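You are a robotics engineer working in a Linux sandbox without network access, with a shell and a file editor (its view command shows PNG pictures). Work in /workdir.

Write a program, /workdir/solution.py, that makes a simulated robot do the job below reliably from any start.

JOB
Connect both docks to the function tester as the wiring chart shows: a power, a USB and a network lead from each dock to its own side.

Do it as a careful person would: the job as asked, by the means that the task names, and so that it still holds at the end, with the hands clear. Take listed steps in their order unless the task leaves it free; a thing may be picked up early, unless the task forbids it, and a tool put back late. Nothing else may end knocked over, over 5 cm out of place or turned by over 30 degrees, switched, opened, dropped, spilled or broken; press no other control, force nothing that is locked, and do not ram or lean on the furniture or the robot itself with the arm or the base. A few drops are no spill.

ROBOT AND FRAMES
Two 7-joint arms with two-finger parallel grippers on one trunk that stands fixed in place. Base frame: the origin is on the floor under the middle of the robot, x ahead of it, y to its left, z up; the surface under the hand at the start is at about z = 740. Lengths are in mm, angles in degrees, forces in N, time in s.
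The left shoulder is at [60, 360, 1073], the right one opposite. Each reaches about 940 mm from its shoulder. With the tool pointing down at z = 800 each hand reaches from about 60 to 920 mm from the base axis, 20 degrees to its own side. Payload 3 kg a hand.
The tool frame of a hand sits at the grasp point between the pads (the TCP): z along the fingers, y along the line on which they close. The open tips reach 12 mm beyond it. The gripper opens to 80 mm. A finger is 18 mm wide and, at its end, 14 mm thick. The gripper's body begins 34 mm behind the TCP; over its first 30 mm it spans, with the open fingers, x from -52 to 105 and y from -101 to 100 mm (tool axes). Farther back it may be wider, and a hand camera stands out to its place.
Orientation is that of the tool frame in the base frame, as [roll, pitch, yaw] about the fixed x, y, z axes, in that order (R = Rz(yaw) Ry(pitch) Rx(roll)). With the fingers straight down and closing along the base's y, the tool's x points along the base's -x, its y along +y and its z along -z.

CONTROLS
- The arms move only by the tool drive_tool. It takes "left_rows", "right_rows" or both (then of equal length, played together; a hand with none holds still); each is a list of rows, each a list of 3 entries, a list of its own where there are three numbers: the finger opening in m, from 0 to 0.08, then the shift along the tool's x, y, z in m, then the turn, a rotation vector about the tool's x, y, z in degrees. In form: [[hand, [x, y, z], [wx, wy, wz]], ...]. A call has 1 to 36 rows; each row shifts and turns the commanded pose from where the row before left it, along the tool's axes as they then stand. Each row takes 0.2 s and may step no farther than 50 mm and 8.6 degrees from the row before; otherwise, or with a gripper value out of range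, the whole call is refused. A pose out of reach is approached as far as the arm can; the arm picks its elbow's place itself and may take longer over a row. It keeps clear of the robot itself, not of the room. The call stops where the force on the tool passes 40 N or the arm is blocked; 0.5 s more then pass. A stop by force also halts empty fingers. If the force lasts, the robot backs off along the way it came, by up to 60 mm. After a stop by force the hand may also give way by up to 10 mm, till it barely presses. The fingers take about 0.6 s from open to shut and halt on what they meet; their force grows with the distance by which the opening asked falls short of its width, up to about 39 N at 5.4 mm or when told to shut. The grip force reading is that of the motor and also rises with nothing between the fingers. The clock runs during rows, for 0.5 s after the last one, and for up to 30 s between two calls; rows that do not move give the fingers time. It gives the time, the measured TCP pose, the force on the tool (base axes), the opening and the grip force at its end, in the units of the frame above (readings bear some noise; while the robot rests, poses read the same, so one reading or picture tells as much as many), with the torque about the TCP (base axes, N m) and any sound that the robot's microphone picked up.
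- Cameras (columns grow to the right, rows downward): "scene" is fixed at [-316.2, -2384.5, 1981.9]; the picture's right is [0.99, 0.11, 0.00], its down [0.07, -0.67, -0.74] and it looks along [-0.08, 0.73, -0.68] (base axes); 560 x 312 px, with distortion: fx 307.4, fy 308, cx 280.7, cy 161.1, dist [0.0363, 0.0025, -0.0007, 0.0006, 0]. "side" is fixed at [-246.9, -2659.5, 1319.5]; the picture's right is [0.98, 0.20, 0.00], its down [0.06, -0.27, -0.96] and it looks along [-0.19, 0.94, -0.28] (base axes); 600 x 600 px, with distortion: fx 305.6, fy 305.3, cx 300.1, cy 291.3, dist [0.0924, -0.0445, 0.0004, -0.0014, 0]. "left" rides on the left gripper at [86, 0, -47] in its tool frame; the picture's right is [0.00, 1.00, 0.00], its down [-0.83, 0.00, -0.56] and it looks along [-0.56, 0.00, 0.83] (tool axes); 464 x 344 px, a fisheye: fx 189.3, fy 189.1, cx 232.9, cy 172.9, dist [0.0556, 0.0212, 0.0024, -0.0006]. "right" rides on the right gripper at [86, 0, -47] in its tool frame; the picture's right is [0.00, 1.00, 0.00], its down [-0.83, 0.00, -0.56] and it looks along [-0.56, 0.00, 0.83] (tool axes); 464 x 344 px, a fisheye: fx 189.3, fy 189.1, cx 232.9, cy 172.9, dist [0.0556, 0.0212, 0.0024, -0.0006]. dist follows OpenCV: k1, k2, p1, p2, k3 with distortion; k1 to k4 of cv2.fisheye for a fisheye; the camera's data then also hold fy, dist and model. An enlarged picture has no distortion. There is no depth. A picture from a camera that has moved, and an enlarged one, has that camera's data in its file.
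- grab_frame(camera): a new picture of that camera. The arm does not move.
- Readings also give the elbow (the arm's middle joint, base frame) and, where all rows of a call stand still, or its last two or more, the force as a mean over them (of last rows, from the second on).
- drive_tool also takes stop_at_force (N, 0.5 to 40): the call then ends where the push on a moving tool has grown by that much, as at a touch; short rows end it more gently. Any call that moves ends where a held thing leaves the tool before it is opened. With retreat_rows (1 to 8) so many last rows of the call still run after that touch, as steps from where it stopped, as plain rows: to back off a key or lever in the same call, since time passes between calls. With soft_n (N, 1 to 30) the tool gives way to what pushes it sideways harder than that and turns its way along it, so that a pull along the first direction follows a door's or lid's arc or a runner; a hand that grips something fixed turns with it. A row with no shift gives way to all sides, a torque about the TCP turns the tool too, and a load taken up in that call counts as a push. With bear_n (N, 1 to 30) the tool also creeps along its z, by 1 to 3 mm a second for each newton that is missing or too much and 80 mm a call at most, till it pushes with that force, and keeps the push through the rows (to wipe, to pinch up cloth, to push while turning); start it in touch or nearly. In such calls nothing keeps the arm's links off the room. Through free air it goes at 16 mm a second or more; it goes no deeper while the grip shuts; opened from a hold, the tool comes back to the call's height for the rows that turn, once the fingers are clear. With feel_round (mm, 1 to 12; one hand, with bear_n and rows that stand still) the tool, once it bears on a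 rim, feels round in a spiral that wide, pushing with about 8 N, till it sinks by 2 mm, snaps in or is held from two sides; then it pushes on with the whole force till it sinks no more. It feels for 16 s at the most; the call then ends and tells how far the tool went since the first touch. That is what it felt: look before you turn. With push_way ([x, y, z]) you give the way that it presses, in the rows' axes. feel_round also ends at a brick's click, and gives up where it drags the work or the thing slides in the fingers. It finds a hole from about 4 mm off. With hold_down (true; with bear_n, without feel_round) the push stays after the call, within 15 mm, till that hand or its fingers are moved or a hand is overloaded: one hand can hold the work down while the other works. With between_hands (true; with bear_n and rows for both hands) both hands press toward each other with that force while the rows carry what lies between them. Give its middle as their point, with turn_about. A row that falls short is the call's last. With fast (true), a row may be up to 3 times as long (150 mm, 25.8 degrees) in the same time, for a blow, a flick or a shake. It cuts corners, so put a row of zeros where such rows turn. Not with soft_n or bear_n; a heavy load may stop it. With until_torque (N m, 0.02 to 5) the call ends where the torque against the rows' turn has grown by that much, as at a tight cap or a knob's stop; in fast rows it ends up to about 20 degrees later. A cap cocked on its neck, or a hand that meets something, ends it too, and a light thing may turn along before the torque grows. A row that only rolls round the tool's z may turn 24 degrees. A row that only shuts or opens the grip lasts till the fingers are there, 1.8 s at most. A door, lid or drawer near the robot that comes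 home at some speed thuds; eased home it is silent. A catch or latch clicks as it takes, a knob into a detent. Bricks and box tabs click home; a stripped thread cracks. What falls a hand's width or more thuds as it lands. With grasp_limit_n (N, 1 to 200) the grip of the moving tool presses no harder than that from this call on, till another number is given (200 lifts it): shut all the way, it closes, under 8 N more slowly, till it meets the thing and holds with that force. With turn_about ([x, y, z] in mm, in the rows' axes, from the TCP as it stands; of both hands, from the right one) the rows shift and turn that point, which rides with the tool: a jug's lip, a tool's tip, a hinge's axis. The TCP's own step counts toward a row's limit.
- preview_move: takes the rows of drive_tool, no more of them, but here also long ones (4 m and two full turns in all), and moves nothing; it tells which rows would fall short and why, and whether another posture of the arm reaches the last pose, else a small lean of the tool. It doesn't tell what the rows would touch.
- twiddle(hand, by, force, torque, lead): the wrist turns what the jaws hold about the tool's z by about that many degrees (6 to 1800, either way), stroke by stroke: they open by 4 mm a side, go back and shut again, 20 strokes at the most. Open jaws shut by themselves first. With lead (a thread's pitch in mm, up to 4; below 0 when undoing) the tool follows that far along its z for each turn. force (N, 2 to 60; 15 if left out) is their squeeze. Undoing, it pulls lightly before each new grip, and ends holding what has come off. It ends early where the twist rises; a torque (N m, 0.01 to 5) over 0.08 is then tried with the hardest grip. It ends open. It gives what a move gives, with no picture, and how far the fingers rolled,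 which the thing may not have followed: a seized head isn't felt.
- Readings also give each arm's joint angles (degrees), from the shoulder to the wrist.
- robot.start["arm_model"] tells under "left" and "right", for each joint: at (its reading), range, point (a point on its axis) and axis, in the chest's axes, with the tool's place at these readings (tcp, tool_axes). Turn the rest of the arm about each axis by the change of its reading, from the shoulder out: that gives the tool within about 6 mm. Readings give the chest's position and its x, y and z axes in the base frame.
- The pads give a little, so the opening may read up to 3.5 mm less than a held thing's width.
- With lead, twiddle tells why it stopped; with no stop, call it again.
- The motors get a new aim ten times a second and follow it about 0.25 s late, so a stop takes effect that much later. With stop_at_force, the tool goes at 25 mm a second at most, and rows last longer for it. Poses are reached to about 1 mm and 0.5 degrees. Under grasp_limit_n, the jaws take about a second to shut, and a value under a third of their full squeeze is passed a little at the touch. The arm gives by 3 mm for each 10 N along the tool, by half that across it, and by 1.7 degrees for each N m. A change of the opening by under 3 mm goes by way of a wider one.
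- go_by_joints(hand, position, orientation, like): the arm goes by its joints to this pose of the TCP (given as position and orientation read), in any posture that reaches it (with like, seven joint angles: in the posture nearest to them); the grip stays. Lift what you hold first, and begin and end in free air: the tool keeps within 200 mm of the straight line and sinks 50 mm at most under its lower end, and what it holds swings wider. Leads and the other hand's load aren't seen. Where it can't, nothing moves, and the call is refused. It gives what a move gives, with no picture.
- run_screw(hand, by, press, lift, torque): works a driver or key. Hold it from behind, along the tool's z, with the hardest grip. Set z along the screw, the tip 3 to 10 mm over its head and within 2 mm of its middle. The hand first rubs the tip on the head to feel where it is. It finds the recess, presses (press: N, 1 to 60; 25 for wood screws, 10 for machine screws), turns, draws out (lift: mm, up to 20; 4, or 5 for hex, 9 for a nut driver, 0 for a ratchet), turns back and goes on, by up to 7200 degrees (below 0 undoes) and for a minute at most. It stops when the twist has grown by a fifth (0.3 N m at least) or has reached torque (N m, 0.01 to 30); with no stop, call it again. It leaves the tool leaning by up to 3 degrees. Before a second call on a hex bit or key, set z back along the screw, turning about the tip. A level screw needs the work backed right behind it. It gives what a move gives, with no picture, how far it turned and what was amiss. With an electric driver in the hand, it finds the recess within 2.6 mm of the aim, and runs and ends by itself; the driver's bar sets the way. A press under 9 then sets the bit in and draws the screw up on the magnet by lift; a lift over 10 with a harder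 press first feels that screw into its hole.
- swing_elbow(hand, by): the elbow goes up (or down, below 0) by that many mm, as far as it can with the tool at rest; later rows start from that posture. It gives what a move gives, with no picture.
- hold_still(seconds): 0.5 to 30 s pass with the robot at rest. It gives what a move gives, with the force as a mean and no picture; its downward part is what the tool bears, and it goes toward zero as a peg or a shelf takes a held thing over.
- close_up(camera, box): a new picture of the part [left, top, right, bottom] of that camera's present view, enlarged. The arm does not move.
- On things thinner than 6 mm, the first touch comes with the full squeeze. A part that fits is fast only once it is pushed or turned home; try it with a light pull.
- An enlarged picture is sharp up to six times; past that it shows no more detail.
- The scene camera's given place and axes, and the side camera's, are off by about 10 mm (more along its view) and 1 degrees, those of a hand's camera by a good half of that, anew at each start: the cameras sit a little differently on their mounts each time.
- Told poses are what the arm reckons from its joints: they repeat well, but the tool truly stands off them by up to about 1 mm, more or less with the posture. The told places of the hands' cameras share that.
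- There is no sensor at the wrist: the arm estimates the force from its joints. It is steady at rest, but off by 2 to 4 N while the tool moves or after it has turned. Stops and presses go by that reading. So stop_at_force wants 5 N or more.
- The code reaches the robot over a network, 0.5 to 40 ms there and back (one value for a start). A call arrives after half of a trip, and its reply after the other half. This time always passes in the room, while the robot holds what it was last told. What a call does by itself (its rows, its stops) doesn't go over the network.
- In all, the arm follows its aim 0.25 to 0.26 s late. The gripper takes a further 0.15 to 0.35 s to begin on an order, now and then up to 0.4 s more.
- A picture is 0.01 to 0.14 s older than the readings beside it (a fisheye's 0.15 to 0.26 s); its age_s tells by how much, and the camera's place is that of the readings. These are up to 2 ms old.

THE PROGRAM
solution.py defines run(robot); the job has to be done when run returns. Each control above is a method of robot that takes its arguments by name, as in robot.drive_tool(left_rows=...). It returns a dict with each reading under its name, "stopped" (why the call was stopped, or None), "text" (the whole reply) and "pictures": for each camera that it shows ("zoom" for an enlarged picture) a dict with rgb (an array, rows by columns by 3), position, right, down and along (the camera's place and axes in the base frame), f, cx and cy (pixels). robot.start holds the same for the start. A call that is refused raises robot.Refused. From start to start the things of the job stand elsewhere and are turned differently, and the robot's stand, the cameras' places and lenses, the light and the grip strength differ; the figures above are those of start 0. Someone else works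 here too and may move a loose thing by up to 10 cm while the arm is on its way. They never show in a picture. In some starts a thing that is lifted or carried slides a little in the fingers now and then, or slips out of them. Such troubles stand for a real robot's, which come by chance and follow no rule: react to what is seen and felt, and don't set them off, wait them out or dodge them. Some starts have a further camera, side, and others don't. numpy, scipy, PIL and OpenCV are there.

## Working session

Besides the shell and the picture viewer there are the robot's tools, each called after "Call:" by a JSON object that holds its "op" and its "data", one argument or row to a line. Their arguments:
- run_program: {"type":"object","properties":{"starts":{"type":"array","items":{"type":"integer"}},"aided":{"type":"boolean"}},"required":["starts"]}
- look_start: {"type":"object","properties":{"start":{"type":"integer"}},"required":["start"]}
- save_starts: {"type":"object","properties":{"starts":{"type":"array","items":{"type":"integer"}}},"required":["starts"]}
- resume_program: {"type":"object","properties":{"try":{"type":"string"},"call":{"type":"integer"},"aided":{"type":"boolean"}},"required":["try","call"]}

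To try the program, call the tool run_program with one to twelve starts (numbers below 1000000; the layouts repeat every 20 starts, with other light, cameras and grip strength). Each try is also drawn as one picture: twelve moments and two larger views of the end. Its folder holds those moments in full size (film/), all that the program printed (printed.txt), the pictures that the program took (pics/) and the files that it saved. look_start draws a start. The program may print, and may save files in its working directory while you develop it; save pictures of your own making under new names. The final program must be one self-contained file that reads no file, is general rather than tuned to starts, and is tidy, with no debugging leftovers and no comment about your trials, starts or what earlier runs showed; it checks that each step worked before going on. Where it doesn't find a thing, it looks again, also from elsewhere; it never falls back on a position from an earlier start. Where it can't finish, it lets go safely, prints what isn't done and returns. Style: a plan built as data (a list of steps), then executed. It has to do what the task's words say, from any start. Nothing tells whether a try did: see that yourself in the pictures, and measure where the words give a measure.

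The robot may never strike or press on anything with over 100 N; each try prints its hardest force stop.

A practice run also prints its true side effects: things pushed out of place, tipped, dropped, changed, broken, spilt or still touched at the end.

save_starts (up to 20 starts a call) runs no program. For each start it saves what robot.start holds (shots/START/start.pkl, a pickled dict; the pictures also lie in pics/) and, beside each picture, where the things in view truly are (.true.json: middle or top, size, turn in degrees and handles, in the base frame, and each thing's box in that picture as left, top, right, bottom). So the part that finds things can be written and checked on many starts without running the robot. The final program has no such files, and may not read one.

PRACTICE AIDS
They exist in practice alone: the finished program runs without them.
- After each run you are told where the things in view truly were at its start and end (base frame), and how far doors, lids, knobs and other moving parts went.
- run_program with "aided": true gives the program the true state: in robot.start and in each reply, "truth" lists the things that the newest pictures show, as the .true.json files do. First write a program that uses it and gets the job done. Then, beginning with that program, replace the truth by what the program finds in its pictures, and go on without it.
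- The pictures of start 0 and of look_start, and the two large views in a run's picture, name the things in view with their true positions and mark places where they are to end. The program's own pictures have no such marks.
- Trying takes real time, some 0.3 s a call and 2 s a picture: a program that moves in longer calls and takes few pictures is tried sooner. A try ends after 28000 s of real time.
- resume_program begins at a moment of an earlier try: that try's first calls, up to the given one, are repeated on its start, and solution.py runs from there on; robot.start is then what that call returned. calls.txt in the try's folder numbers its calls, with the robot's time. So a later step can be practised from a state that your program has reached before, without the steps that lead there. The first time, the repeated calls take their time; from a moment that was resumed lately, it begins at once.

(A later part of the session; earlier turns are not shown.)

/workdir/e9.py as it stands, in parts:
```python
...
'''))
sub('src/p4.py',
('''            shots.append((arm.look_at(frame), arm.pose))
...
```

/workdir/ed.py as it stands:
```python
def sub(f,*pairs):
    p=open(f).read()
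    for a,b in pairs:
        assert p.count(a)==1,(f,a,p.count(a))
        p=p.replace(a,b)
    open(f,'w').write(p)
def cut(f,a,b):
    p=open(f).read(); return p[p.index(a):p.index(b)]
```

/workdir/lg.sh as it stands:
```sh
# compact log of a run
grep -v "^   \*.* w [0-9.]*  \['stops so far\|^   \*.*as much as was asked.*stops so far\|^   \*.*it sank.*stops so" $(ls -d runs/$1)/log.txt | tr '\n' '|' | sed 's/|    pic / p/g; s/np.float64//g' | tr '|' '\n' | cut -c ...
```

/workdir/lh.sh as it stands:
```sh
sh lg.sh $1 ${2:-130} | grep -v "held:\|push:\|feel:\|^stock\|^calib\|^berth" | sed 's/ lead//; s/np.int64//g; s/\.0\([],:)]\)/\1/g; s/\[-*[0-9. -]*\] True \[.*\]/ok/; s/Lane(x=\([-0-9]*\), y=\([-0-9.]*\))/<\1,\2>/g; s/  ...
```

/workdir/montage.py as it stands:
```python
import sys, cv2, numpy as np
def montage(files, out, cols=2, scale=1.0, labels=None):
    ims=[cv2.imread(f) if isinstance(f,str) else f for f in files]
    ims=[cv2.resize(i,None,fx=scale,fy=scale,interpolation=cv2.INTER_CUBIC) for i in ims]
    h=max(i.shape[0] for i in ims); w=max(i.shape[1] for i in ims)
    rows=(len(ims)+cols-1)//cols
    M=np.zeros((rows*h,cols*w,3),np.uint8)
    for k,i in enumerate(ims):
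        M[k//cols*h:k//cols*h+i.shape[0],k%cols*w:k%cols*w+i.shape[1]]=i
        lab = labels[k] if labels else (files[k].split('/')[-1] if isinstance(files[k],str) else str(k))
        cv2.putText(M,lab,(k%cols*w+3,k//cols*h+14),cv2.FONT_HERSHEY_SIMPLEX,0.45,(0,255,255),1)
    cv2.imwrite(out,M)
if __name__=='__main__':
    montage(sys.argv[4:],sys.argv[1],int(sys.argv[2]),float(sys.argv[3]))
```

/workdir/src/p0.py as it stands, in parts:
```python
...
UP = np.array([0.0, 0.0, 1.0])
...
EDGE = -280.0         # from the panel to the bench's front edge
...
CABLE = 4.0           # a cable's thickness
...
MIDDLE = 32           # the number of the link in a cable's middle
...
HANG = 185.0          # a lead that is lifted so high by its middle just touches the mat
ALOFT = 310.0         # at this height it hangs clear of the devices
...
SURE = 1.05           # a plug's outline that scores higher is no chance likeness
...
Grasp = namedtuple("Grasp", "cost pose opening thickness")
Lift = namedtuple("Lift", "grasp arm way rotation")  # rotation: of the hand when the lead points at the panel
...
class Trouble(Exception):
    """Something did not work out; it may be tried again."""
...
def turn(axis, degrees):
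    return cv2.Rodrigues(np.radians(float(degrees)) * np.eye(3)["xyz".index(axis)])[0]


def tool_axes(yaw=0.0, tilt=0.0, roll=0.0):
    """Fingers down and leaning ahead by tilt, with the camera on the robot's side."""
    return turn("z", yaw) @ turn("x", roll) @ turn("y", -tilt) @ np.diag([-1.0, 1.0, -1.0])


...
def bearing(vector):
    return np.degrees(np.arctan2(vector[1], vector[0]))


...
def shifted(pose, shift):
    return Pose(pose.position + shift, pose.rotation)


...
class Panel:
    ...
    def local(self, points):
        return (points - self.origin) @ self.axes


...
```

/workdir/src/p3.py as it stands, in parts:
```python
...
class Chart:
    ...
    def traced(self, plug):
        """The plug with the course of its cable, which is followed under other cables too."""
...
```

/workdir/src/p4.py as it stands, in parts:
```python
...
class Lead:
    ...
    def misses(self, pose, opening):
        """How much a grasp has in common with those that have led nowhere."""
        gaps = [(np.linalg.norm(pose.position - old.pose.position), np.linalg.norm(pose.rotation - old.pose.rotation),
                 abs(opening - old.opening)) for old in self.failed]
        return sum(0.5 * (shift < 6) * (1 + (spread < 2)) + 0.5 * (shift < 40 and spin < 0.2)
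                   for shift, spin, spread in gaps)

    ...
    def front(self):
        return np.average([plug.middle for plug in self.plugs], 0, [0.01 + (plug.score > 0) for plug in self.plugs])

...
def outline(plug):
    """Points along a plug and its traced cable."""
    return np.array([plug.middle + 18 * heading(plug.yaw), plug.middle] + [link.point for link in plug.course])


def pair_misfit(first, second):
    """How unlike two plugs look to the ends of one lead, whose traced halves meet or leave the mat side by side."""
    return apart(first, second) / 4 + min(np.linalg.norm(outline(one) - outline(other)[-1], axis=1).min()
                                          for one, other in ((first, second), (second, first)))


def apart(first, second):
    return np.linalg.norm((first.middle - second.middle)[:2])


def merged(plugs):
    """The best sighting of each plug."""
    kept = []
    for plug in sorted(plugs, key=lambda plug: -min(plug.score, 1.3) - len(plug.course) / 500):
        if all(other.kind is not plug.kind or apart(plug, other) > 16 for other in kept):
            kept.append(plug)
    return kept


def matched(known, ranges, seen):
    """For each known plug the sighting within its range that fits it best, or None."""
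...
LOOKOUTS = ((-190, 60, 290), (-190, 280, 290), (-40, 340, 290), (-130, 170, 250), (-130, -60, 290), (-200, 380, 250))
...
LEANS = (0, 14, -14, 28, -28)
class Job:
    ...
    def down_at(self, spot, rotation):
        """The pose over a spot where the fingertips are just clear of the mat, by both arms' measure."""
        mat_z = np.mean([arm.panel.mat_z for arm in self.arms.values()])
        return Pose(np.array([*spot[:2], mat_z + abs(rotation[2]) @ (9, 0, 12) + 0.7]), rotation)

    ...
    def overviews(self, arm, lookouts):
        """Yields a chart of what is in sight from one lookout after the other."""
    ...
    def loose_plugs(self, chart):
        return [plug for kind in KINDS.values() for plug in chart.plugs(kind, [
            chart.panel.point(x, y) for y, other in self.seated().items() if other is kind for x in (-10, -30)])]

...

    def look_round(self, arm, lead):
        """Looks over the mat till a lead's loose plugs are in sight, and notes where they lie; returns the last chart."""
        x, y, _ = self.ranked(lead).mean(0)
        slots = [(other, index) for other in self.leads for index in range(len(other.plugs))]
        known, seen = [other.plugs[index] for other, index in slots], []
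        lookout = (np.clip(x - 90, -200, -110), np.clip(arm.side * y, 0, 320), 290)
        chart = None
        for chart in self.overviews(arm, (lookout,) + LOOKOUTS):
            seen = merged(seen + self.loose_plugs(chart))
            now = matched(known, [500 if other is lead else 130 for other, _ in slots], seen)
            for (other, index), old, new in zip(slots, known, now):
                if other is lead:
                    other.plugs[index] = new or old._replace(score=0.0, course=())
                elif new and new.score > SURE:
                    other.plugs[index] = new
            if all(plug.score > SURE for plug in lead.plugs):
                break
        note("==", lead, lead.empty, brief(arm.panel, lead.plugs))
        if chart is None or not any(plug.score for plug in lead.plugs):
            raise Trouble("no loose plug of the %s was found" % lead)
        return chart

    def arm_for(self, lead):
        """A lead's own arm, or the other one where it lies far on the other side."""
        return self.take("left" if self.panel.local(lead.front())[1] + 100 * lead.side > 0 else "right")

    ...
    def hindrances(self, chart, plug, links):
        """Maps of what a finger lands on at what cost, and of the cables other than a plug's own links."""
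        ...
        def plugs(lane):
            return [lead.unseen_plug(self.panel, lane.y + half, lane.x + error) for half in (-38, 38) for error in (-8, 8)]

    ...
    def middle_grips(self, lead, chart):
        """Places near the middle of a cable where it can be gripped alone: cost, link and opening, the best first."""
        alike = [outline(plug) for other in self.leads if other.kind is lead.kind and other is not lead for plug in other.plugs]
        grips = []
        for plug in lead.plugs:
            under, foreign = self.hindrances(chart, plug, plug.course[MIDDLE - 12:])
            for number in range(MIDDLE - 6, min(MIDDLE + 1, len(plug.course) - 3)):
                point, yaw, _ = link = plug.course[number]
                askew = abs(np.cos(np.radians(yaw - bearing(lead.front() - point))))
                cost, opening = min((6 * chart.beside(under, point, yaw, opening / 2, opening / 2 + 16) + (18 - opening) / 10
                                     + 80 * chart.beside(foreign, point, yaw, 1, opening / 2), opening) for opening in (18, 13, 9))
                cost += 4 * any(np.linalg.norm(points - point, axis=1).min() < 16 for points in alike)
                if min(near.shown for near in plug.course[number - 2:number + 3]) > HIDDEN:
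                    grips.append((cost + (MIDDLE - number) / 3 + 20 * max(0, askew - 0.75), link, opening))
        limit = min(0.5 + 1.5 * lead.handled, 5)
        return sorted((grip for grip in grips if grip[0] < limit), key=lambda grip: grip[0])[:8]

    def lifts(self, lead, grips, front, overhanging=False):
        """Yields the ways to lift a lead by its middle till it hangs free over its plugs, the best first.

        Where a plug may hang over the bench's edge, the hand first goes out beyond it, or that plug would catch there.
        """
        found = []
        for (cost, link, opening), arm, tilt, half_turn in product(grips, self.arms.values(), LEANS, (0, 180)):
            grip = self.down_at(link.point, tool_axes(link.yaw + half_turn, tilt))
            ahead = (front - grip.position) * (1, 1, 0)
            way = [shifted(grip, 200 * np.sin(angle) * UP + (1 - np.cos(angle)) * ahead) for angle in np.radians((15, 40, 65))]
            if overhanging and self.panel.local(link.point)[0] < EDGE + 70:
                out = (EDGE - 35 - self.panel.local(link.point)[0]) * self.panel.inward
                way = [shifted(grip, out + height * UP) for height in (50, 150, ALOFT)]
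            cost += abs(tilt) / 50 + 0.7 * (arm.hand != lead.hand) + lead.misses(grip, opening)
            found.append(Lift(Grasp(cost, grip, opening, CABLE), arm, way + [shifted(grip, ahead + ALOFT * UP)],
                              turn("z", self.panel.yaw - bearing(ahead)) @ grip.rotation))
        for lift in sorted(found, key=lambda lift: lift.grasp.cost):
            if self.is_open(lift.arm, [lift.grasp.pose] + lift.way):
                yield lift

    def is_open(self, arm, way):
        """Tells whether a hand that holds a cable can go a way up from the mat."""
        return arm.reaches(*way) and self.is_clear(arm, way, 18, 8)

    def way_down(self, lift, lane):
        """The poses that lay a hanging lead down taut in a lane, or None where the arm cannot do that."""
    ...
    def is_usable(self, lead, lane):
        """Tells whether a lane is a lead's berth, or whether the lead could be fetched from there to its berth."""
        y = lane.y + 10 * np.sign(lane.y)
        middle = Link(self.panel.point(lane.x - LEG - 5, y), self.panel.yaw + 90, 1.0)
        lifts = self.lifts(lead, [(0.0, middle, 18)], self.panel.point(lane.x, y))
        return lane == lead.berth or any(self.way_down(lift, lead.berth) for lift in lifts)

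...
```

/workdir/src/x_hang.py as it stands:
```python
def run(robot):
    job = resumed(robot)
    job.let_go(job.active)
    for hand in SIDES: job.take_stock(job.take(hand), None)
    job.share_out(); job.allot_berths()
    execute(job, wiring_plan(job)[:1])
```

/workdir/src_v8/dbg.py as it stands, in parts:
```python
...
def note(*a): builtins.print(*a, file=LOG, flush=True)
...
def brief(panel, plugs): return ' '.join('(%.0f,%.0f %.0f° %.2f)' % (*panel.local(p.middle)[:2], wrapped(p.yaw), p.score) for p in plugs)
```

Call:
{"op": "resume_program", "data": {
  "try": "033_start74",
  "call": 865
}}

```text
start 74: the program ran to its end; ended at 2412 s after 634 calls; force stops 1, the hardest at 44 N; side effects: none; picture: runs/035_start74/film.png
truly, at the start (base frame, mm): power lead middle [371.0, 56.0, 744.0]; power plug middle [469.0, 97.0, 746.0], turned -81.0 degrees; power plug middle [470.0, 46.0, 746.0], turned -79.0 degrees; usb lead middle [278.0, 232.0, 742.0]; usb plug middle [358.0, 297.0, 744.0], turned -66.0 degrees; usb plug middle [379.0, 250.0, 744.0], turned -66.0 degrees; network lead middle [288.0, 148.0, 743.0]; network plug middle [389.0, 176.0, 747.0], turned -89.0 degrees; network plug middle [390.0, 124.0, 747.0], turned -89.0 degrees; power lead middle [373.0, -149.0, 743.0]; power plug middle [472.0, -121.0, 746.0], turned -89.0 degrees; power plug middle [473.0, -173.0, 746.0], turned -89.0 degrees; usb lead middle [346.0, -7.0, 743.0]; usb plug middle [449.0, -10.0, 745.0], turned -105.0 degrees; usb plug middle [434.0, -60.0, 744.0], turned -106.0 degrees; network lead middle [482.0, -281.0, 743.0]
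truly, at the end (base frame, mm): power lead middle [324.0, -140.0, 743.0]; power plug middle [418.0, -98.0, 746.0], turned -93.0 degrees; power plug middle [428.0, -176.0, 746.0], turned -90.0 degrees; usb lead middle [351.0, 330.0, 742.0]; usb plug middle [459.0, 353.0, 744.0], turned -94.0 degrees; usb plug middle [443.0, 295.0, 745.0], turned -90.0 degrees; network lead middle [343.0, 176.0, 743.0]; network plug middle [445.0, 196.0, 747.0], turned -92.0 degrees; network plug middle [442.0, 152.0, 747.0], turned -81.0 degrees; power lead middle [279.0, 169.0, 716.0]; power plug middle [411.0, 117.0, 747.0], turned -38.0 degrees; usb lead middle [273.0, -44.0, 742.0]; usb plug middle [370.0, -12.0, 744.0], turned -89.0 degrees; usb plug middle [374.0, -77.0, 744.0], turned -92.0 degrees; network lead middle [359.0, -254.0, 743.0]; network plug middle [460.0, -220.0, 747.0], turned -84.0 degrees
162 sort_out right: the plug is no longer where it was
246 sort_out right: the fingers shut to 0.0 mm instead of 4 mm
336 sort_out right: the left arm was stopped on its way
419 sort_out right: the plug is no longer where it was
```

```bash
cd /workdir && sh lh.sh 035_start74 400 | cut -c1-260 | head -50
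```

```text
   * 0 l [ 442.8  140.3 1006.7] F [ 0.8  1.1 -0.2] w 46.0  ['2.09 times; it has an f, cx and cy of its own']
   * 0 r [ 390.  -321.1 1419.9] F [ 5.2  0.5 -1.5] w 46.3  ['2.09 times; it has an f, cx and cy of its own']
lay out l.pow [<-155,54>, <-100,45>]  p41 p44 p48 p53 p57 p61 p69
== l.pow (-76,130 0°) (-76,129 -6° 0.00) p75 move l.pow (-77,130 -4°) by 12.0 at 4.0 G cost 0.0 open 24 yaw -4 z 0.9 width 11.0 L (-59,204 0°) p94 p97 p101 p106 p110 p114 p122
== l.pow (-118,193 -162°) (-69,201 6°)
lay out l.pow [<-155,54>, <-100,45>]  p127 p131 p135 p140 p144 p148 p156
== l.pow (-119,193 -162°) (-69,202 6°) p162
!! 162 sort_out right: the plug is no longer where it was p173 p177 p181 p191 p195 p200
lay out l.pow [<-155,54>, <-100,45>]  p205 p209 p213 p218 p222 p226 p234
== l.pow (-69,201 6°) (-120,192 -162°) lift l.at [-243.  147.] to <-155,54> G cost 5.3 open 18 yaw -153 z 3.2 width 0.0
!! 246 sort_out right: the fingers shut to 0.0 mm instead of 4 mm p263 p267 p271 p281 p285 p290
lay out l.pow [<-155,54>, <-100,45>]  p295 p299 p303 p308 p312 p316 p324
== l.pow (-71,200 6°) (-119,191 -162°) lift l.at [-242.  139.] to <-155,54> G cost 5.4 open 18 yaw 28 z 3.1 width 2.8
   * 336 l [309.  156.4 856.2] F [ 0.6 -0.5 -1.9] w 2.6 stopped (l.hand): the force on the tool passed its limit at 44 N (the re 
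!! 336 sort_out right: the l.arm was stopped on its way
   * 344 l [325.5 193.3 996.3] F [ 1.4 -0.5  0.1] w 45.6  ['heard: thud'] p354 p358 p362 p372 p376 p381
lay out l.pow [<-155,54>, <-100,45>]  p386 p389 p393 p398 p402 p406 p414
== l.pow (-153,170 -18°) (-266,182 174°) p419
!! 419 sort_out right: the plug is no longer where it was p430 p434 p438 p448 p452 p457
lay out l.pow [<-155,54>, <-100,45>]  p462 p465 p469 p474 p478 p482 p490
== l.pow (-153,170 -18°) (-155,170 -18° 0.00) p495 move l.pow (-154,170 -19°) by 12.0 at 4.0 G cost 1.1 open 24 yaw -19 z 6.5 width 10.7 L (-86,91 0°) p517 p520 p524 p529 p533 p537 p545
== l.pow (-89,93 -30°) (-265,165 162° 0.89)
lay out l.net [<-50,405>, <-100,225>] covered p550
== l.net (-136,129 0°) (-131,152 -12°) p554 move l.net (-138,130 6°) by 4.0 at 102.0 G cost 4.1 open 16 yaw 7 z -0.4 width 2.3 L (-86,112 0°) p578
== l.net (-90,142 18°) (-119,160 -6°) p582 move l.net (-118,159 -10°) by 15.0 at 4.0 G cost 0.6 open 27 yaw -10 z 2.8 width 14.1 L (-86,186 0°) p601
== l.net (-89,141 6°) (-86,186 0°) p604 p608 p613 p624 p628 p632
```

```bash
cd /workdir && grep '^==\|^stock' runs/035_start74/log.txt | grep 'left power' | cut -c1-120; python3 pics.py 035_start74 4 0.9 94 122 127 162 205 295 386 419
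```

```text
stock left power lead (-75,130 -6° 1.40) (-75,130 -6° 0.00)
== left power lead [104.0, 184.0] (-76,130 0° 1.40) (-76,129 -6° 0.00)
== left power lead [104.0, 184.0] (-118,193 -162° 0.95) (-69,201 6° 1.40)
== left power lead [104.0, 184.0] (-119,193 -162° 0.95) (-69,202 6° 1.40)
stock left power lead (-68,202 6° 1.40) (-68,202 6° 0.00)
== left power lead [104.0, 184.0] (-69,201 6° 1.39) (-120,192 -162° 0.95)
stock left power lead (-71,201 6° 1.39) (-71,201 6° 0.00)
== left power lead [104.0, 184.0] (-71,200 6° 1.39) (-119,191 -162° 0.95)
stock left power lead (-154,171 -18° 1.40) (-154,171 -18° 0.00)
== left power lead [104.0, 184.0] (-153,170 -18° 1.40) (-266,182 174° 0.90)
stock left power lead (-154,171 -18° 1.40) (-154,171 -18° 0.00)
== left power lead [104.0, 184.0] (-153,170 -18° 1.40) (-155,170 -18° 0.00)
== left power lead [104.0, 184.0] (-89,93 -30° 1.39) (-265,165 162° 0.89)
stock left power lead (-117,108 -36° 1.40) (-117,108 -36° 0.00)
```

View /workdir/v/a.png

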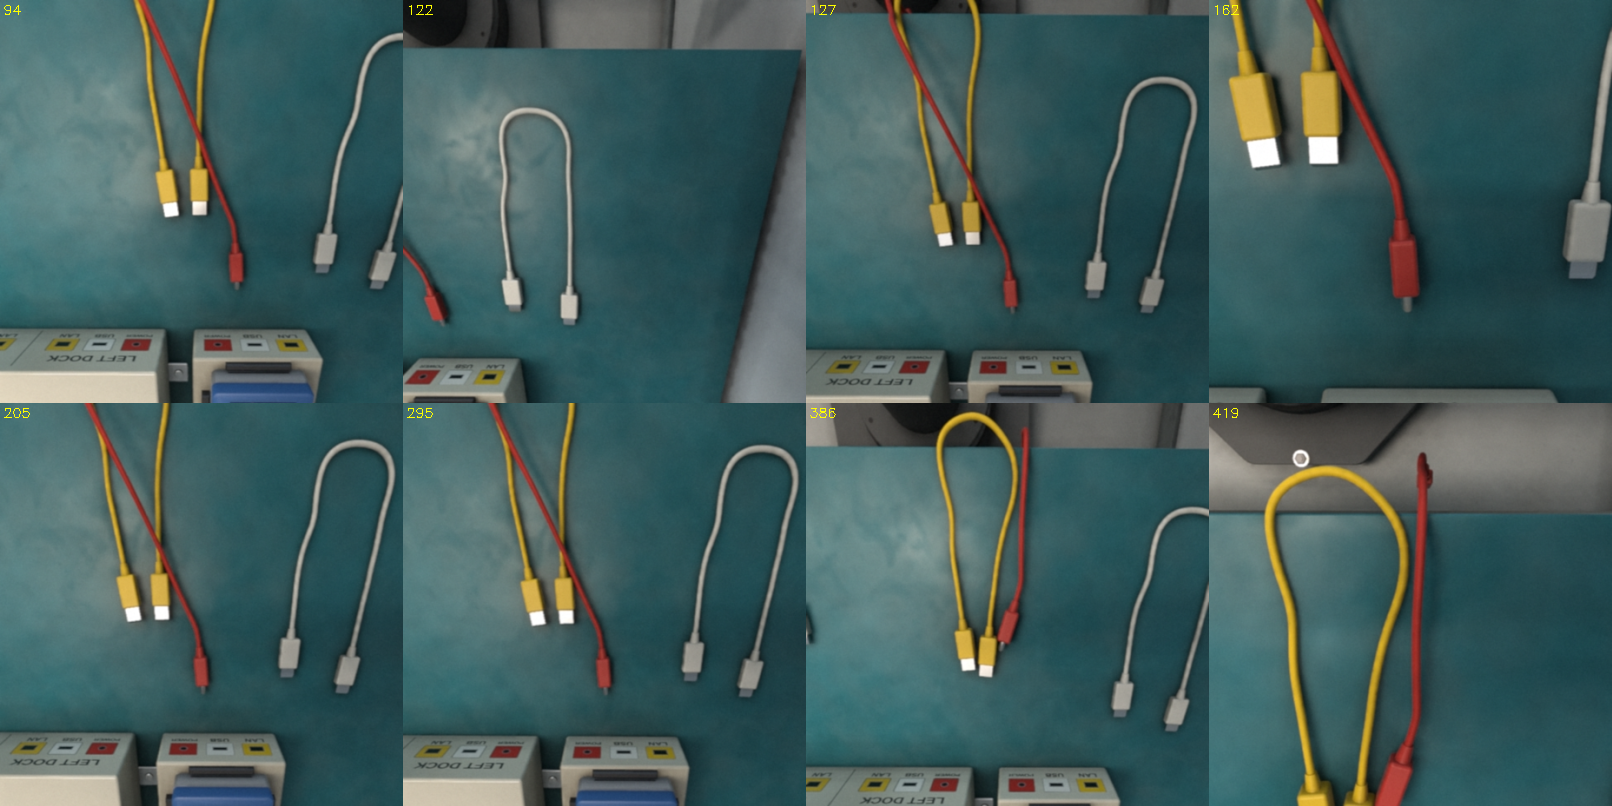

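```bash
cd /workdir && cat > /tmp/e.py <<'E'
from ed import *
sub('src/p4.py',
('''def pair_misfit(first, second):
    """How unlike two plugs look to the ends of one lead, whose traced halves meet or leave the mat side by side."""
    return apart(first, second) / 4 + min(np.linalg.norm(outline(one) - outline(other)[-1], axis=1).min()
                                          for one, other in ((first, second), (second, first)))
''','''def off_course(plug, point):
    """How far a point is from a plug and its traced cable."""
    return np.linalg.norm(outline(plug) - point, axis=1).min()


def pair_misfit(first, second):
    """How unlike two plugs look to the ends of one lead, whose traced halves meet or leave the mat side by side."""
    return apart(first, second) / 4 + min(off_course(first, outline(second)[-1]), off_course(second, outline(first)[-1]))
'''),
('''    """The best sighting of each plug."""''','''    """The best sighting of each plug; a doubtful one that lies on a traced cable is just that cable."""'''),
('''        if all(other.kind is not plug.kind or apart(plug, other) > 16 for other in kept):
''','''        if all(apart(plug, other) > 16 and (plug.score > SURE or off_course(other, plug.middle) > 10)
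               for other in kept if other.kind is plug.kind):
'''),
('''        alike = [outline(plug) for other in self.leads if other.kind is lead.kind and other is not lead for plug in other.plugs]
''','''        twin = next(other for other in self.leads if other.kind is lead.kind and other is not lead)
'''),
('any(np.linalg.norm(points - point, axis=1).min() < 16 for points in alike)','any(off_course(other, point) < 16 for other in twin.plugs)'),
)
E
PYTHONPATH=. python3 /tmp/e.py; python3 mkx.py 033_start74 src/x_hang.py
```

```text
(no output)
```

Call:
{"op": "resume_program", "data": {
  "try": "033_start74",
  "call": 865
}}

```text
start 74: the program ran to its end; ended at 2378 s after 605 calls; force stops 0; side effects: none; picture: runs/036_start74/film.png
truly, at the start (base frame, mm): power lead middle [371.0, 56.0, 744.0]; power plug middle [469.0, 97.0, 746.0], turned -81.0 degrees; power plug middle [470.0, 46.0, 746.0], turned -79.0 degrees; usb lead middle [278.0, 232.0, 742.0]; usb plug middle [358.0, 297.0, 744.0], turned -66.0 degrees; usb plug middle [379.0, 250.0, 744.0], turned -66.0 degrees; network lead middle [288.0, 148.0, 743.0]; network plug middle [389.0, 176.0, 747.0], turned -89.0 degrees; network plug middle [390.0, 124.0, 747.0], turned -89.0 degrees; power lead middle [373.0, -149.0, 743.0]; power plug middle [472.0, -121.0, 746.0], turned -89.0 degrees; power plug middle [473.0, -173.0, 746.0], turned -89.0 degrees; usb lead middle [346.0, -7.0, 743.0]; usb plug middle [449.0, -10.0, 745.0], turned -105.0 degrees; usb plug middle [434.0, -60.0, 744.0], turned -106.0 degrees; network lead middle [482.0, -281.0, 743.0]
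truly, at the end (base frame, mm): power lead middle [324.0, -140.0, 743.0]; power plug middle [418.0, -98.0, 746.0], turned -93.0 degrees; power plug middle [428.0, -176.0, 746.0], turned -90.0 degrees; usb lead middle [351.0, 330.0, 742.0]; usb plug middle [459.0, 353.0, 744.0], turned -94.0 degrees; usb plug middle [443.0, 295.0, 745.0], turned -90.0 degrees; network lead middle [343.0, 162.0, 743.0]; network plug middle [444.0, 190.0, 747.0], turned -96.0 degrees; network plug middle [445.0, 134.0, 747.0], turned -90.0 degrees; power lead middle [303.0, 84.0, 741.0]; power plug middle [460.0, 36.0, 746.0], turned 41.0 degrees; usb lead middle [273.0, -44.0, 742.0]; usb plug middle [370.0, -12.0, 744.0], turned -89.0 degrees; usb plug middle [374.0, -77.0, 744.0], turned -92.0 degrees; network lead middle [359.0, -254.0, 743.0]; network plug middle [460.0, -220.0, 747.0], turned -84.0 degrees
252 sort_out right: the fingers shut to 0.0 mm instead of 4 mm
388 sort_out right: the fingers shut to 0.0 mm instead of 4 mm
479 sort_out right: the fingers shut to 0.0 mm instead of 4 mm
563 sort_out right: the fingers shut to 0.0 mm instead of 4 mm
```

```bash
cd /workdir && sh lh.sh 036_start74 400 | cut -c1-260 | tail -n +3 | head -50
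```

```text
lay out l.pow [<-155,54>, <-100,45>]  p41 p44 p48 p53 p57 p61 p69
== l.pow (-76,130 0°) (-76,130 0° 0.00) p74 move l.pow (-76,130 -4°) by 12.0 at 4.0 G cost 0.0 open 24 yaw -4 z 1.0 width 11.0 L (-59,51 0°) p92 p95 p99 p104 p108 p112 p120
== l.pow (-78,55 -18°) (-76,130 0° 0.00)
lay out l.pow [<-155,54>, <-100,45>]  p126 p129 p133 p138 p142 p146 p154
== l.pow (-78,55 -18°) (-76,130 0° 0.00) p161 move l.pow (-79,55 -22°) by 12.0 at 4.0 G cost 0.0 open 24 yaw -22 z 0.9 width 11.0 L (-59,24 0°) p180 p183 p187 p192 p196 p200 p208
== l.pow (-69,26 -24°) (-76,130 0° 0.00)
lay out l.pow [<-155,54>, <-100,45>]  p214 p217 p221 p226 p230 p234 p242
== l.pow (-69,26 -24°) (-76,130 0° 0.00) lift l.at [-244.   78.] to <-155,54> G cost 5.3 open 18 yaw -16 z -0.6 width 0.0
!! 252 sort_out right: the fingers shut to 0.0 mm instead of 4 mm p268 p272 p276 p286 p290 p295
lay out l.net [<-100,154>, <-50,405>]  p300
== l.net (-140,138 6°) (-142,165 0°) p304 move l.net (-142,166 1°) by 4.0 at 32.0 G cost 2.2 open 16 yaw -1 z -0.1 width 2.2 L (-86,182 0°) p323
== l.net (-129,134 -18°) (-86,180 -12°) p326 move l.net (-130,134 -17°) by 15.0 at 4.0 G cost 0.0 open 27 yaw -17 z 1.0 width 14.2 L (-86,124 0°) p346
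== l.net (-86,124 0°) (-86,180 -6°)
lay out l.pow [<-155,54>, <-100,45>]  p350 p353 p357 p362 p366 p370 p378
== l.pow (-69,26 -24°) (-68,26 -24° 0.00) lift l.at [-244.   78.] to <-155,54> G cost 6.6 open 18 yaw -15 z 0.2 width 0.0
!! 388 sort_out right: the fingers shut to 0.0 mm instead of 4 mm p404 p408 p412 p422 p426 p431
lay out l.pow [<-155,54>, <-100,45>]  p436 p439 p443 p448 p452 p456 p464
== l.pow (-69,26 -24°) (-69,26 -24° 0.00) lift r.at [-243.   79.] to <-155,54> G cost 7.7 open 18 yaw -16 z 0.3 width 0.0
!! 479 sort_out right: the fingers shut to 0.0 mm instead of 4 mm p488 p492 p496 p506 p510 p515
lay out l.pow [<-155,54>, <-100,45>]  p520 p523 p527 p532 p536 p540 p548
== l.pow (-69,26 -24°) (-69,26 -24° 0.00) lift r.at [-243.   79.] to <-155,54> G cost 8.7 open 18 yaw 162 z -0.2 width 0.0
!! 563 sort_out right: the fingers shut to 0.0 mm instead of 4 mm p576 p580 p584 p594 p598 p603
```

```bash
cd /workdir && cat > /tmp/e.py <<'E'
from ed import *
old=cut('src/p4.py','    def look_round','    def arm_for')
sub('src/p4.py',(old,'''    def look_round(self, arm, lead):
        """Looks over the mat till a lead's loose plugs are in sight, and notes where they lie; returns a chart of them."""
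        x, y, _ = self.panel.local(lead.front())
        slots = [(other, index) for other in self.leads for index in range(len(other.plugs))]
        known, seen, charts = [other.plugs[index] for other, index in slots], [], []
        lookout = (np.clip(x - 90, -200, -110), np.clip(arm.side * y, 0, 320), 290)
        for chart in self.overviews(arm, (lookout,) + LOOKOUTS):
            charts.append(chart)
            seen = merged(seen + self.loose_plugs(chart))
            now = matched(known, [500 if other is lead else 130 for other, _ in slots], seen)
            for (other, index), old, new in zip(slots, known, now):
                if other is lead:
                    other.plugs[index] = new or old._replace(score=0.0, course=())
                elif new and new.score > SURE:
                    other.plugs[index] = new
            if all(plug.score > SURE for plug in lead.plugs):
                break
        note("==", lead, lead.empty, brief(arm.panel, lead.plugs))
        if not charts or not any(plug.score for plug in lead.plugs):
            raise Trouble("no loose plug of the %s was found" % lead)
        x, y, _ = self.panel.local(lead.front())
        return min(charts, key=lambda chart: np.hypot(chart.x.mean() - x + 40, chart.y.mean() - y))

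'''),
('''        for plug in lead.plugs:
            under, foreign = self.hindrances(chart, plug, plug.course[MIDDLE - 12:])''','''        for plug in (chart.traced(plug) for plug in lead.plugs if plug.score):
            under, foreign = self.hindrances(chart, plug, plug.course[MIDDLE - 12:])'''))
E
PYTHONPATH=. python3 /tmp/e.py; python3 mkx.py 033_start74 src/x_hang.py
```

```text
(no output)
```

Call:
{"op": "resume_program", "data": {
  "try": "033_start74",
  "call": 865
}}

```text
start 74: the program ran to its end; ended at 2238 s after 477 calls; force stops 0; side effects: none; picture: runs/037_start74/film.png
truly, at the start (base frame, mm): power lead middle [371.0, 56.0, 744.0]; power plug middle [469.0, 97.0, 746.0], turned -81.0 degrees; power plug middle [470.0, 46.0, 746.0], turned -79.0 degrees; usb lead middle [278.0, 232.0, 742.0]; usb plug middle [358.0, 297.0, 744.0], turned -66.0 degrees; usb plug middle [379.0, 250.0, 744.0], turned -66.0 degrees; network lead middle [288.0, 148.0, 743.0]; network plug middle [389.0, 176.0, 747.0], turned -89.0 degrees; network plug middle [390.0, 124.0, 747.0], turned -89.0 degrees; power lead middle [373.0, -149.0, 743.0]; power plug middle [472.0, -121.0, 746.0], turned -89.0 degrees; power plug middle [473.0, -173.0, 746.0], turned -89.0 degrees; usb lead middle [346.0, -7.0, 743.0]; usb plug middle [449.0, -10.0, 745.0], turned -105.0 degrees; usb plug middle [434.0, -60.0, 744.0], turned -106.0 degrees; network lead middle [482.0, -281.0, 743.0]
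truly, at the end (base frame, mm): power lead middle [324.0, -140.0, 743.0]; power plug middle [418.0, -98.0, 746.0], turned -93.0 degrees; power plug middle [428.0, -176.0, 746.0], turned -90.0 degrees; usb lead middle [352.0, 330.0, 742.0]; usb plug middle [459.0, 353.0, 744.0], turned -94.0 degrees; usb plug middle [443.0, 294.0, 744.0], turned -91.0 degrees; network lead middle [346.0, 164.0, 743.0]; network plug middle [444.0, 190.0, 747.0], turned -100.0 degrees; network plug middle [450.0, 134.0, 747.0], turned -91.0 degrees; power lead middle [395.0, 351.0, 747.0]; power plug middle [405.0, 444.0, 746.0], turned -45.0 degrees; power plug middle [467.0, 434.0, 748.0], turned -19.0 degrees; usb lead middle [273.0, -44.0, 742.0]; usb plug middle [370.0, -12.0, 744.0], turned -89.0 degrees; usb plug middle [374.0, -77.0, 744.0], turned -92.0 degrees; network lead middle [359.0, -254.0, 743.0]
256 sort_out right: the left arm was stopped on its way
354 sort_out right: the plug lies out of reach
396 sort_out right: the plug lies out of reach
438 sort_out right: the plug lies out of reach
```

```bash
cd /workdir && sh lh.sh 037_start74 400 | cut -c1-260 | tail -n +3 | head -50
```

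```text
lay out l.pow [<-155,54>, <-100,45>]  p41 p44 p48 p53 p57 p61 p69
== l.pow (-76,130 0°) (-76,130 0° 0.00) p74 move l.pow (-76,130 -4°) by 12.0 at 4.0 G cost 0.0 open 24 yaw -4 z 0.5 width 11.0 L (-59,51 0°) p93 p96 p100 p105 p109 p113 p121
== l.pow (-77,55 -18°) (-76,130 0° 0.00)
lay out l.pow [<-155,54>, <-100,45>]  p127 p130 p134 p139 p143 p147 p155
== l.pow (-77,55 -18°) (-76,130 0° 0.00) p162 move l.pow (-77,54 -22°) by 12.0 at 4.0 G cost 0.0 open 24 yaw -22 z 0.2 width 11.0 L (-59,24 0°) p180 p184 p188 p193 p197 p201 p209
== l.pow (-79,28 -24°) (-76,130 0° 0.00)
lay out l.pow [<-155,54>, <-100,45>]  p216 p219 p223 p228 p232 p236 p244
== l.pow (-79,28 -24°) (-76,130 0° 0.00) lift l.at [-254.   78.] to <-155,54> G cost 5.3 open 18 yaw -13 z -0.1 width 2.1
   * 256 l [213.4  83.5 845.9] F [1.5 1.8 0.6] w 0.0 stopped (l.hand): the held thing l.the tool; the commanded pose is no 
!! 256 sort_out right: the l.arm was stopped on its way p271 p275 p279 p289 p293 p298
lay out l.net [<-100,154>, <-100,145>]  p303
== l.net (-140,138 6°) (-142,166 0°) p307 move l.net (-142,166 1°) by 4.0 at 32.0 G cost 2.2 open 16 yaw 1 z 0.2 width 2.0 L (-86,182 0°) p327
== l.net (-129,134 -18°) (-87,181 -12°) p330 move l.net (-129,134 -19°) by 15.0 at 4.0 G cost 0.0 open 27 yaw -19 z 1.1 width 14.1 L (-86,124 0°) p350
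== l.net (-81,124 0°) (-87,180 -6°)
lay out l.pow [<-155,54>, <-100,45>]  p354
== l.pow (-61,425 72°) (-124,435 48°)
!! 354 sort_out right: the plug lies out of reach p364 p368 p372 p382 p386 p391
lay out l.pow [<-155,54>, <-100,45>]  p396
== l.pow (-62,425 72°) (-124,435 48°)
!! 396 sort_out right: the plug lies out of reach p406 p410 p414 p424 p428 p433
lay out l.pow [<-155,54>, <-100,45>]  p438
== l.pow (-61,425 72°) (-124,435 48°)
!! 438 sort_out right: the plug lies out of reach p448 p452 p456 p466 p470 p475
```

```bash
cd /workdir && python3 pics.py 037_start74 4 0.9 216 271 275 279 354 364-372; sed -n '/^!! 256/,+3p' runs/037_start74/log.txt | head; tail -n +1115 runs/037_start74/calls.txt | head -24
```

```text
!! 256 sort_out right: the left arm was stopped on its way
    pic 271
    pic 275
    pic 279
1115 1825.3 s go_by_joints
1116 1826.4 s go_by_joints
1117 1827.6 s go_by_joints
1118 1828.8 s go_by_joints
1119 1831.0 s drive_tool
1120 1834.3 s drive_tool
1121 1835.4 s drive_tool
1122 1839.2 s drive_tool
1123 1840.6 s go_by_joints
1124 1842.0 s drive_tool
1125 1843.3 s drive_tool
1126 1844.6 s drive_tool
1127 1846.0 s go_by_joints
1128 1847.5 s go_by_joints
1129 1848.7 s go_by_joints
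1130 1849.8 s go_by_joints
1131 1851.1 s go_by_joints
1132 1852.6 s go_by_joints
1133 1854.7 s go_by_joints
1134 1855.8 s go_by_joints
1135 1856.9 s go_by_joints
1136 1858.1 s go_by_joints
1137 1859.1 s hold_still
1138 1859.2 s close_up
```

View /workdir/v/a.png

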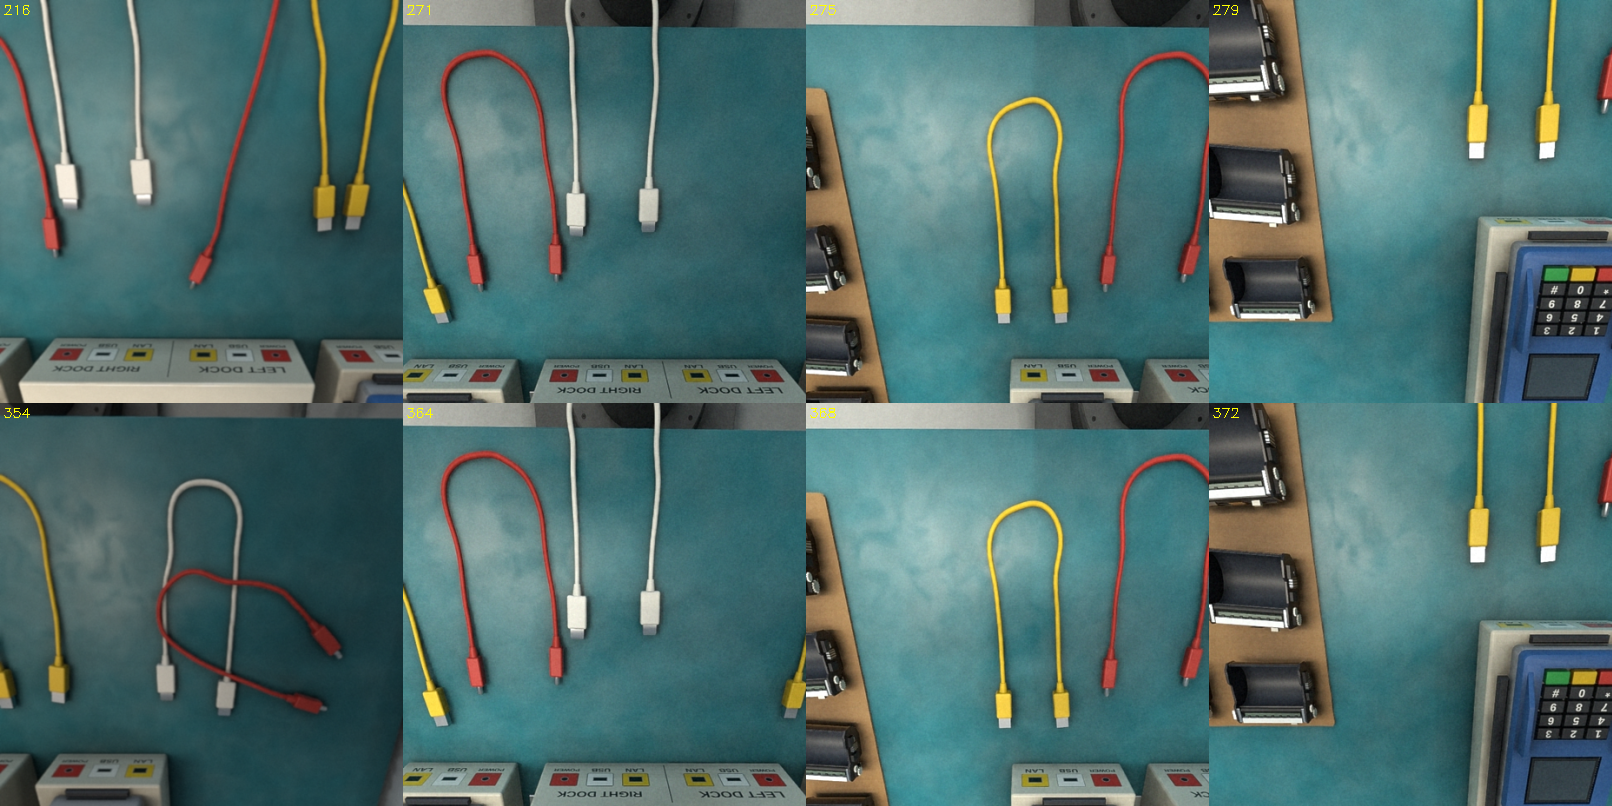

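```bash
cd /workdir && cat > /tmp/e.py <<'E'
from ed import *
old=cut('src/p4.py','    def lifts(','    def is_open')
sub('src/p4.py',(old,'''    def ways_up(self, grip, ahead, overhanging):
        """The ways to lift a lead by its middle till it hangs free: over its plugs, or less far so that they are dragged.

        Where a plug may hang over the bench's edge, the hand goes out beyond it, or that plug would catch there.
        """
        beyond = EDGE - self.panel.local(grip.position)[0]
        if overhanging and beyond > -70:
            ways = [[(beyond - out) * self.panel.inward + height * UP for height in (HANG, ALOFT)] for out in (60, 35)]
        else:
            ways = [[200 * np.sin(angle) * UP + (1 - np.cos(angle)) * share * ahead for angle in np.radians((15, 40, 65))]
                    + [share * ahead + ALOFT * UP] for share in (1.0, 0.3)]
        return [[shifted(grip, shift) for shift in way] for way in ways]

    def lifts(self, lead, grips, front, overhanging=False):
        """Yields the lifts that an arm can do with the given grips, the best first."""
        found = []
        for (cost, link, opening), arm, tilt, half_turn in product(grips, self.arms.values(), LEANS, (0, 180)):
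            grip = self.down_at(link.point, tool_axes(link.yaw + half_turn, tilt))
            ahead = (front - grip.position) * (1, 1, 0)
            rotation = turn("z", self.panel.yaw - bearing(ahead)) @ grip.rotation
            cost += abs(tilt) / 50 + 0.7 * (arm.hand != lead.hand) + lead.misses(grip, opening)
            found += [Lift(Grasp(cost + 10 * rank, grip, opening, CABLE), arm, way, rotation)
                      for rank, way in enumerate(self.ways_up(grip, ahead, overhanging))]
        for lift in sorted(found, key=lambda lift: lift.grasp.cost):
            if self.is_open(lift.arm, [lift.grasp.pose] + lift.way):
                yield lift

'''),
('any(self.way_down(lift, lead.berth) for lift in lifts)','any(self.way_down(lift, lead.berth) for lift in lifts if lift.grasp.cost < 10)'))
E
PYTHONPATH=. python3 /tmp/e.py; python3 mkx.py 033_start74 src/x_hang.py
```

```text
(no output)
```

Call:
{"op": "resume_program", "data": {
  "try": "033_start74",
  "call": 865
}}

```text
start 74: the program ran to its end; ended at 2371 s after 541 calls; force stops 0; side effects: none; picture: runs/038_start74/film.png
truly, at the start (base frame, mm): power lead middle [371.0, 56.0, 744.0]; power plug middle [469.0, 97.0, 746.0], turned -81.0 degrees; power plug middle [470.0, 46.0, 746.0], turned -79.0 degrees; usb lead middle [278.0, 232.0, 742.0]; usb plug middle [358.0, 297.0, 744.0], turned -66.0 degrees; usb plug middle [379.0, 250.0, 744.0], turned -66.0 degrees; network lead middle [288.0, 148.0, 743.0]; network plug middle [389.0, 176.0, 747.0], turned -89.0 degrees; network plug middle [390.0, 124.0, 747.0], turned -89.0 degrees; power lead middle [373.0, -149.0, 743.0]; power plug middle [472.0, -121.0, 746.0], turned -89.0 degrees; power plug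 middle [473.0, -173.0, 746.0], turned -89.0 degrees; usb lead middle [346.0, -7.0, 743.0]; usb plug middle [449.0, -10.0, 745.0], turned -105.0 degrees; usb plug middle [434.0, -60.0, 744.0], turned -106.0 degrees; network lead middle [482.0, -281.0, 743.0]
truly, at the end (base frame, mm): power lead middle [324.0, -140.0, 743.0]; power plug middle [418.0, -98.0, 746.0], turned -93.0 degrees; power plug middle [428.0, -176.0, 746.0], turned -90.0 degrees; usb lead middle [351.0, 330.0, 742.0]; usb plug middle [459.0, 353.0, 744.0], turned -94.0 degrees; usb plug middle [443.0, 295.0, 745.0], turned -90.0 degrees; network lead middle [344.0, 161.0, 743.0]; network plug middle [444.0, 190.0, 747.0], turned -97.0 degrees; network plug middle [445.0, 134.0, 747.0], turned -90.0 degrees; power lead middle [261.0, 75.0, 761.0]; power plug middle [333.0, 65.0, 746.0], turned 157.0 degrees; power plug middle [379.0, 63.0, 747.0], turned -18.0 degrees; usb lead middle [273.0, -44.0, 742.0]; usb plug middle [370.0, -12.0, 744.0], turned -89.0 degrees; usb plug middle [374.0, -77.0, 744.0], turned -92.0 degrees; network lead middle [359.0, -254.0, 743.0]
253 sort_out right: the fingers shut to 0.0 mm instead of 4 mm
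433 sort_out right: the fingers shut to 2.5 mm instead of 12 mm
495 sort_out right: the fingers shut to 2.4 mm instead of 12 mm
```

Call:
{"op": "resume_program", "data": {
  "try": "037_start74",
  "call": 1219
}}

```text
start 74: the program ran to its end; ended at 2848 s after 532 calls; force stops 0; side effects: none; picture: runs/039_start74/film.png
truly, at the start (base frame, mm): power lead middle [371.0, 56.0, 744.0]; power plug middle [469.0, 97.0, 746.0], turned -81.0 degrees; power plug middle [470.0, 46.0, 746.0], turned -79.0 degrees; usb lead middle [278.0, 232.0, 742.0]; usb plug middle [358.0, 297.0, 744.0], turned -66.0 degrees; usb plug middle [379.0, 250.0, 744.0], turned -66.0 degrees; network lead middle [288.0, 148.0, 743.0]; network plug middle [389.0, 176.0, 747.0], turned -89.0 degrees; network plug middle [390.0, 124.0, 747.0], turned -89.0 degrees; power lead middle [373.0, -149.0, 743.0]; power plug middle [472.0, -121.0, 746.0], turned -89.0 degrees; power plug middle [473.0, -173.0, 746.0], turned -89.0 degrees; usb lead middle [346.0, -7.0, 743.0]; usb plug middle [449.0, -10.0, 745.0], turned -105.0 degrees; usb plug middle [434.0, -60.0, 744.0], turned -106.0 degrees; network lead middle [482.0, -281.0, 743.0]
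truly, at the end (base frame, mm): power lead middle [324.0, -140.0, 743.0]; power plug middle [418.0, -98.0, 746.0], turned -93.0 degrees; power plug middle [428.0, -176.0, 746.0], turned -90.0 degrees; usb lead middle [327.0, 157.0, 743.0]; usb plug middle [432.0, 198.0, 744.0], turned -87.0 degrees; usb plug middle [416.0, 133.0, 744.0], turned -67.0 degrees; network lead middle [277.0, 65.0, 743.0]; network plug middle [379.0, 92.0, 747.0], turned -91.0 degrees; network plug middle [377.0, 37.0, 747.0], turned -89.0 degrees; power lead middle [360.0, 298.0, 743.0]; power plug middle [450.0, 315.0, 746.0], turned -111.0 degrees; power plug middle [463.0, 258.0, 746.0], turned -92.0 degrees; usb lead middle [273.0, -44.0, 742.0]; usb plug middle [370.0, -12.0, 744.0], turned -89.0 degrees; usb plug middle [374.0, -77.0, 744.0], turned -92.0 degrees; network lead middle [359.0, -254.0, 743.0]
102 sort_out right: a move was refused: it found no way there; nothing moved
139 sort_out right: the plug lies out of reach
250 sort_out right: a move was refused: it found no way there; nothing moved
```

```bash
cd /workdir && for r in 038 039; do sh lh.sh ${r}_start74 400 | cut -c1-260 | tail -n +3 | head -30; echo; done
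```

```text
lay out l.pow [<-155,54>, <-100,45>]  p41 p44 p48 p53 p57 p61 p69
== l.pow (-76,130 0°) (-76,130 0° 0.00) p74 move l.pow (-77,130 -4°) by 12.0 at 4.0 G cost 0.0 open 24 yaw -4 z 0.7 width 11.0 L (-59,51 0°) p93 p96 p100 p105 p109 p113 p121
== l.pow (-77,54 -18°) (-76,130 0° 0.00)
lay out l.pow [<-155,54>, <-100,45>]  p127 p130 p134 p139 p143 p147 p155
== l.pow (-78,55 -18°) (-76,130 0° 0.00) p162 move l.pow (-78,54 -22°) by 12.0 at 4.0 G cost 0.0 open 24 yaw -22 z 0.6 width 11.0 L (-59,24 0°) p180 p184 p188 p193 p197 p201 p209
== l.pow (-78,28 -24°) (-76,130 0° 0.00)
lay out l.pow [<-155,54>, <-100,45>]  p216 p219 p223 p228 p232 p236 p244
== l.pow (-78,28 -24°) (-76,130 0° 0.00) lift l.at [-254.   78.] to <-155,54> G cost 5.2 open 18 yaw -12 z -0.2 width 0.0
!! 253 sort_out right: the fingers shut to 0.0 mm instead of 4 mm p269 p273 p277 p287 p291 p296
lay out l.net [<-100,154>, <-50,405>]  p301
== l.net (-140,138 6°) (-142,165 0°) p305 move l.net (-142,166 1°) by 4.0 at 32.0 G cost 2.2 open 16 yaw -1 z -0.0 width 2.1 L (-86,182 0°) p324
== l.net (-129,134 -18°) (-87,180 -12°) p327 move l.net (-130,134 -17°) by 15.0 at 4.0 G cost 0.0 open 27 yaw -17 z 0.4 width 14.2 L (-86,124 0°) p346
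== l.net (-86,124 0°) (-87,180 -6°)
lay out l.pow [<-155,54>, <-100,45>]  p350 p353 p357 p362 p366 p370 p378
== l.pow (-83,29 -24° 0.00) (-83,29 -24°) lift l.at [-260.   76.] to <-155,54> G cost 5.6 open 18 yaw -13 z 0.0 width 2.3 p396 p414
== l.pow (-149,52 -18°) (-264,61 174° 1.25)
lay out l.pow [<-155,54>, <-100,45>]  p417
== l.pow (-149,52 -18°) (-264,60 -180°) p421 move l.pow (-262,61 178° 0.86) by 12.0 at 4.0 G cost 0.8 open 28 yaw -170 z 0.6 width 2.5
!! 433 sort_out right: the fingers shut to 2.5 mm instead of 12 mm p451 p455 p459 p469 p473 p478
lay out l.pow [<-155,54>, <-100,45>]  p484
== l.pow (-150,53 -18°) (-267,63 -180° 1.22) p488 move l.pow (-274,63 179°) by 12.0 at 4.0 G cost 2.5 open 24 yaw -1 z 0.3 width 2.4
!! 495 sort_out right: the fingers shut to 2.4 mm instead of 12 mm p512 p516 p520 p530 p534 p539

== l.net (-155,26 0°) (-153,82 0°)
lay out l.USB [<-100,154>, <-100,145>]  p90
== l.USB (-84,283 0°) (-68,340 -6° 1.25) lift r.at [-241.  328.] to <-100,154>
!! 102 sort_out right: a move was refused: it found no way there; nothing moved p107 p111 p115 p125 p129 p134
lay out l.pow [<-50,405>, <-100,405>]  p139
== l.pow (-61,425 72°) (-124,435 48°)
!! 139 sort_out right: the plug lies out of reach p149 p153 p157 p167 p171 p176
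lay out l.pow [<-50,405>, <-100,405>]  p181
== l.pow (-61,425 72°) (-124,435 48°) lift r.at [-158.  284.] to <-70,284> G cost 13.7 open 18 yaw 156 z -0.3 width 3.0 p207
  taken <-70,284> p234
== l.pow (-72,246 6°) (-103,342 -18°)
lay out l.USB [<-100,154>, <-50,405>] covered p237
== l.USB (-225,207 -78°) (-64,310 -18°) lift r.at [-228.  382.] to <-100,154>
!! 250 sort_out right: a move was refused: it found no way there; nothing moved p256 p260 p264 p274 p278 p283
lay out l.pow [<-50,-355>, <-50,-375>]  p288
== l.pow (-72,246 6°) (-103,342 -18°) lift r.at [-239.  279.] to <-70,284> G cost 1.9 open 18 yaw 104 z 0.3 width 3.0 p312 p339
== l.pow (-81,238 6°) (-94,342 -12°)
lay out l.USB [<-100,154>, <-50,405>] covered p342
== l.USB (-218,212 -66°) (-69,310 -18°) lift r.at [-223.  388.] to <-100,154> G cost 1.0 open 18 yaw 16 z 0.3 width 2.2 p369 p395
== l.USB (-112,124 24°) (-97,188 6°) p398 p402 p407 p418 p422 p426
lay out l.pow [<-70,284>, <-50,345>]  p436
== l.pow (-77,243 -12°) (-103,354 -18°) lift r.at [-243.  304.] to <-70,284> G cost 1.0 open 18 yaw 111 z 0.1 width 2.4 p460 p487
== l.pow (-64,247 0°) (-84,315 -18°)
lay out l.pow [<-70,284>, <-50,345>]  p490
== l.pow (-63,247 0°) (-84,315 -18°) lift l.at [-231.  279.] to <-70,284> G cost 0.9 open 18 yaw -64 z 0.8 width 1.3 p508 p530
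== l.pow (-65,248 0°) (-79,305 -24°)
```

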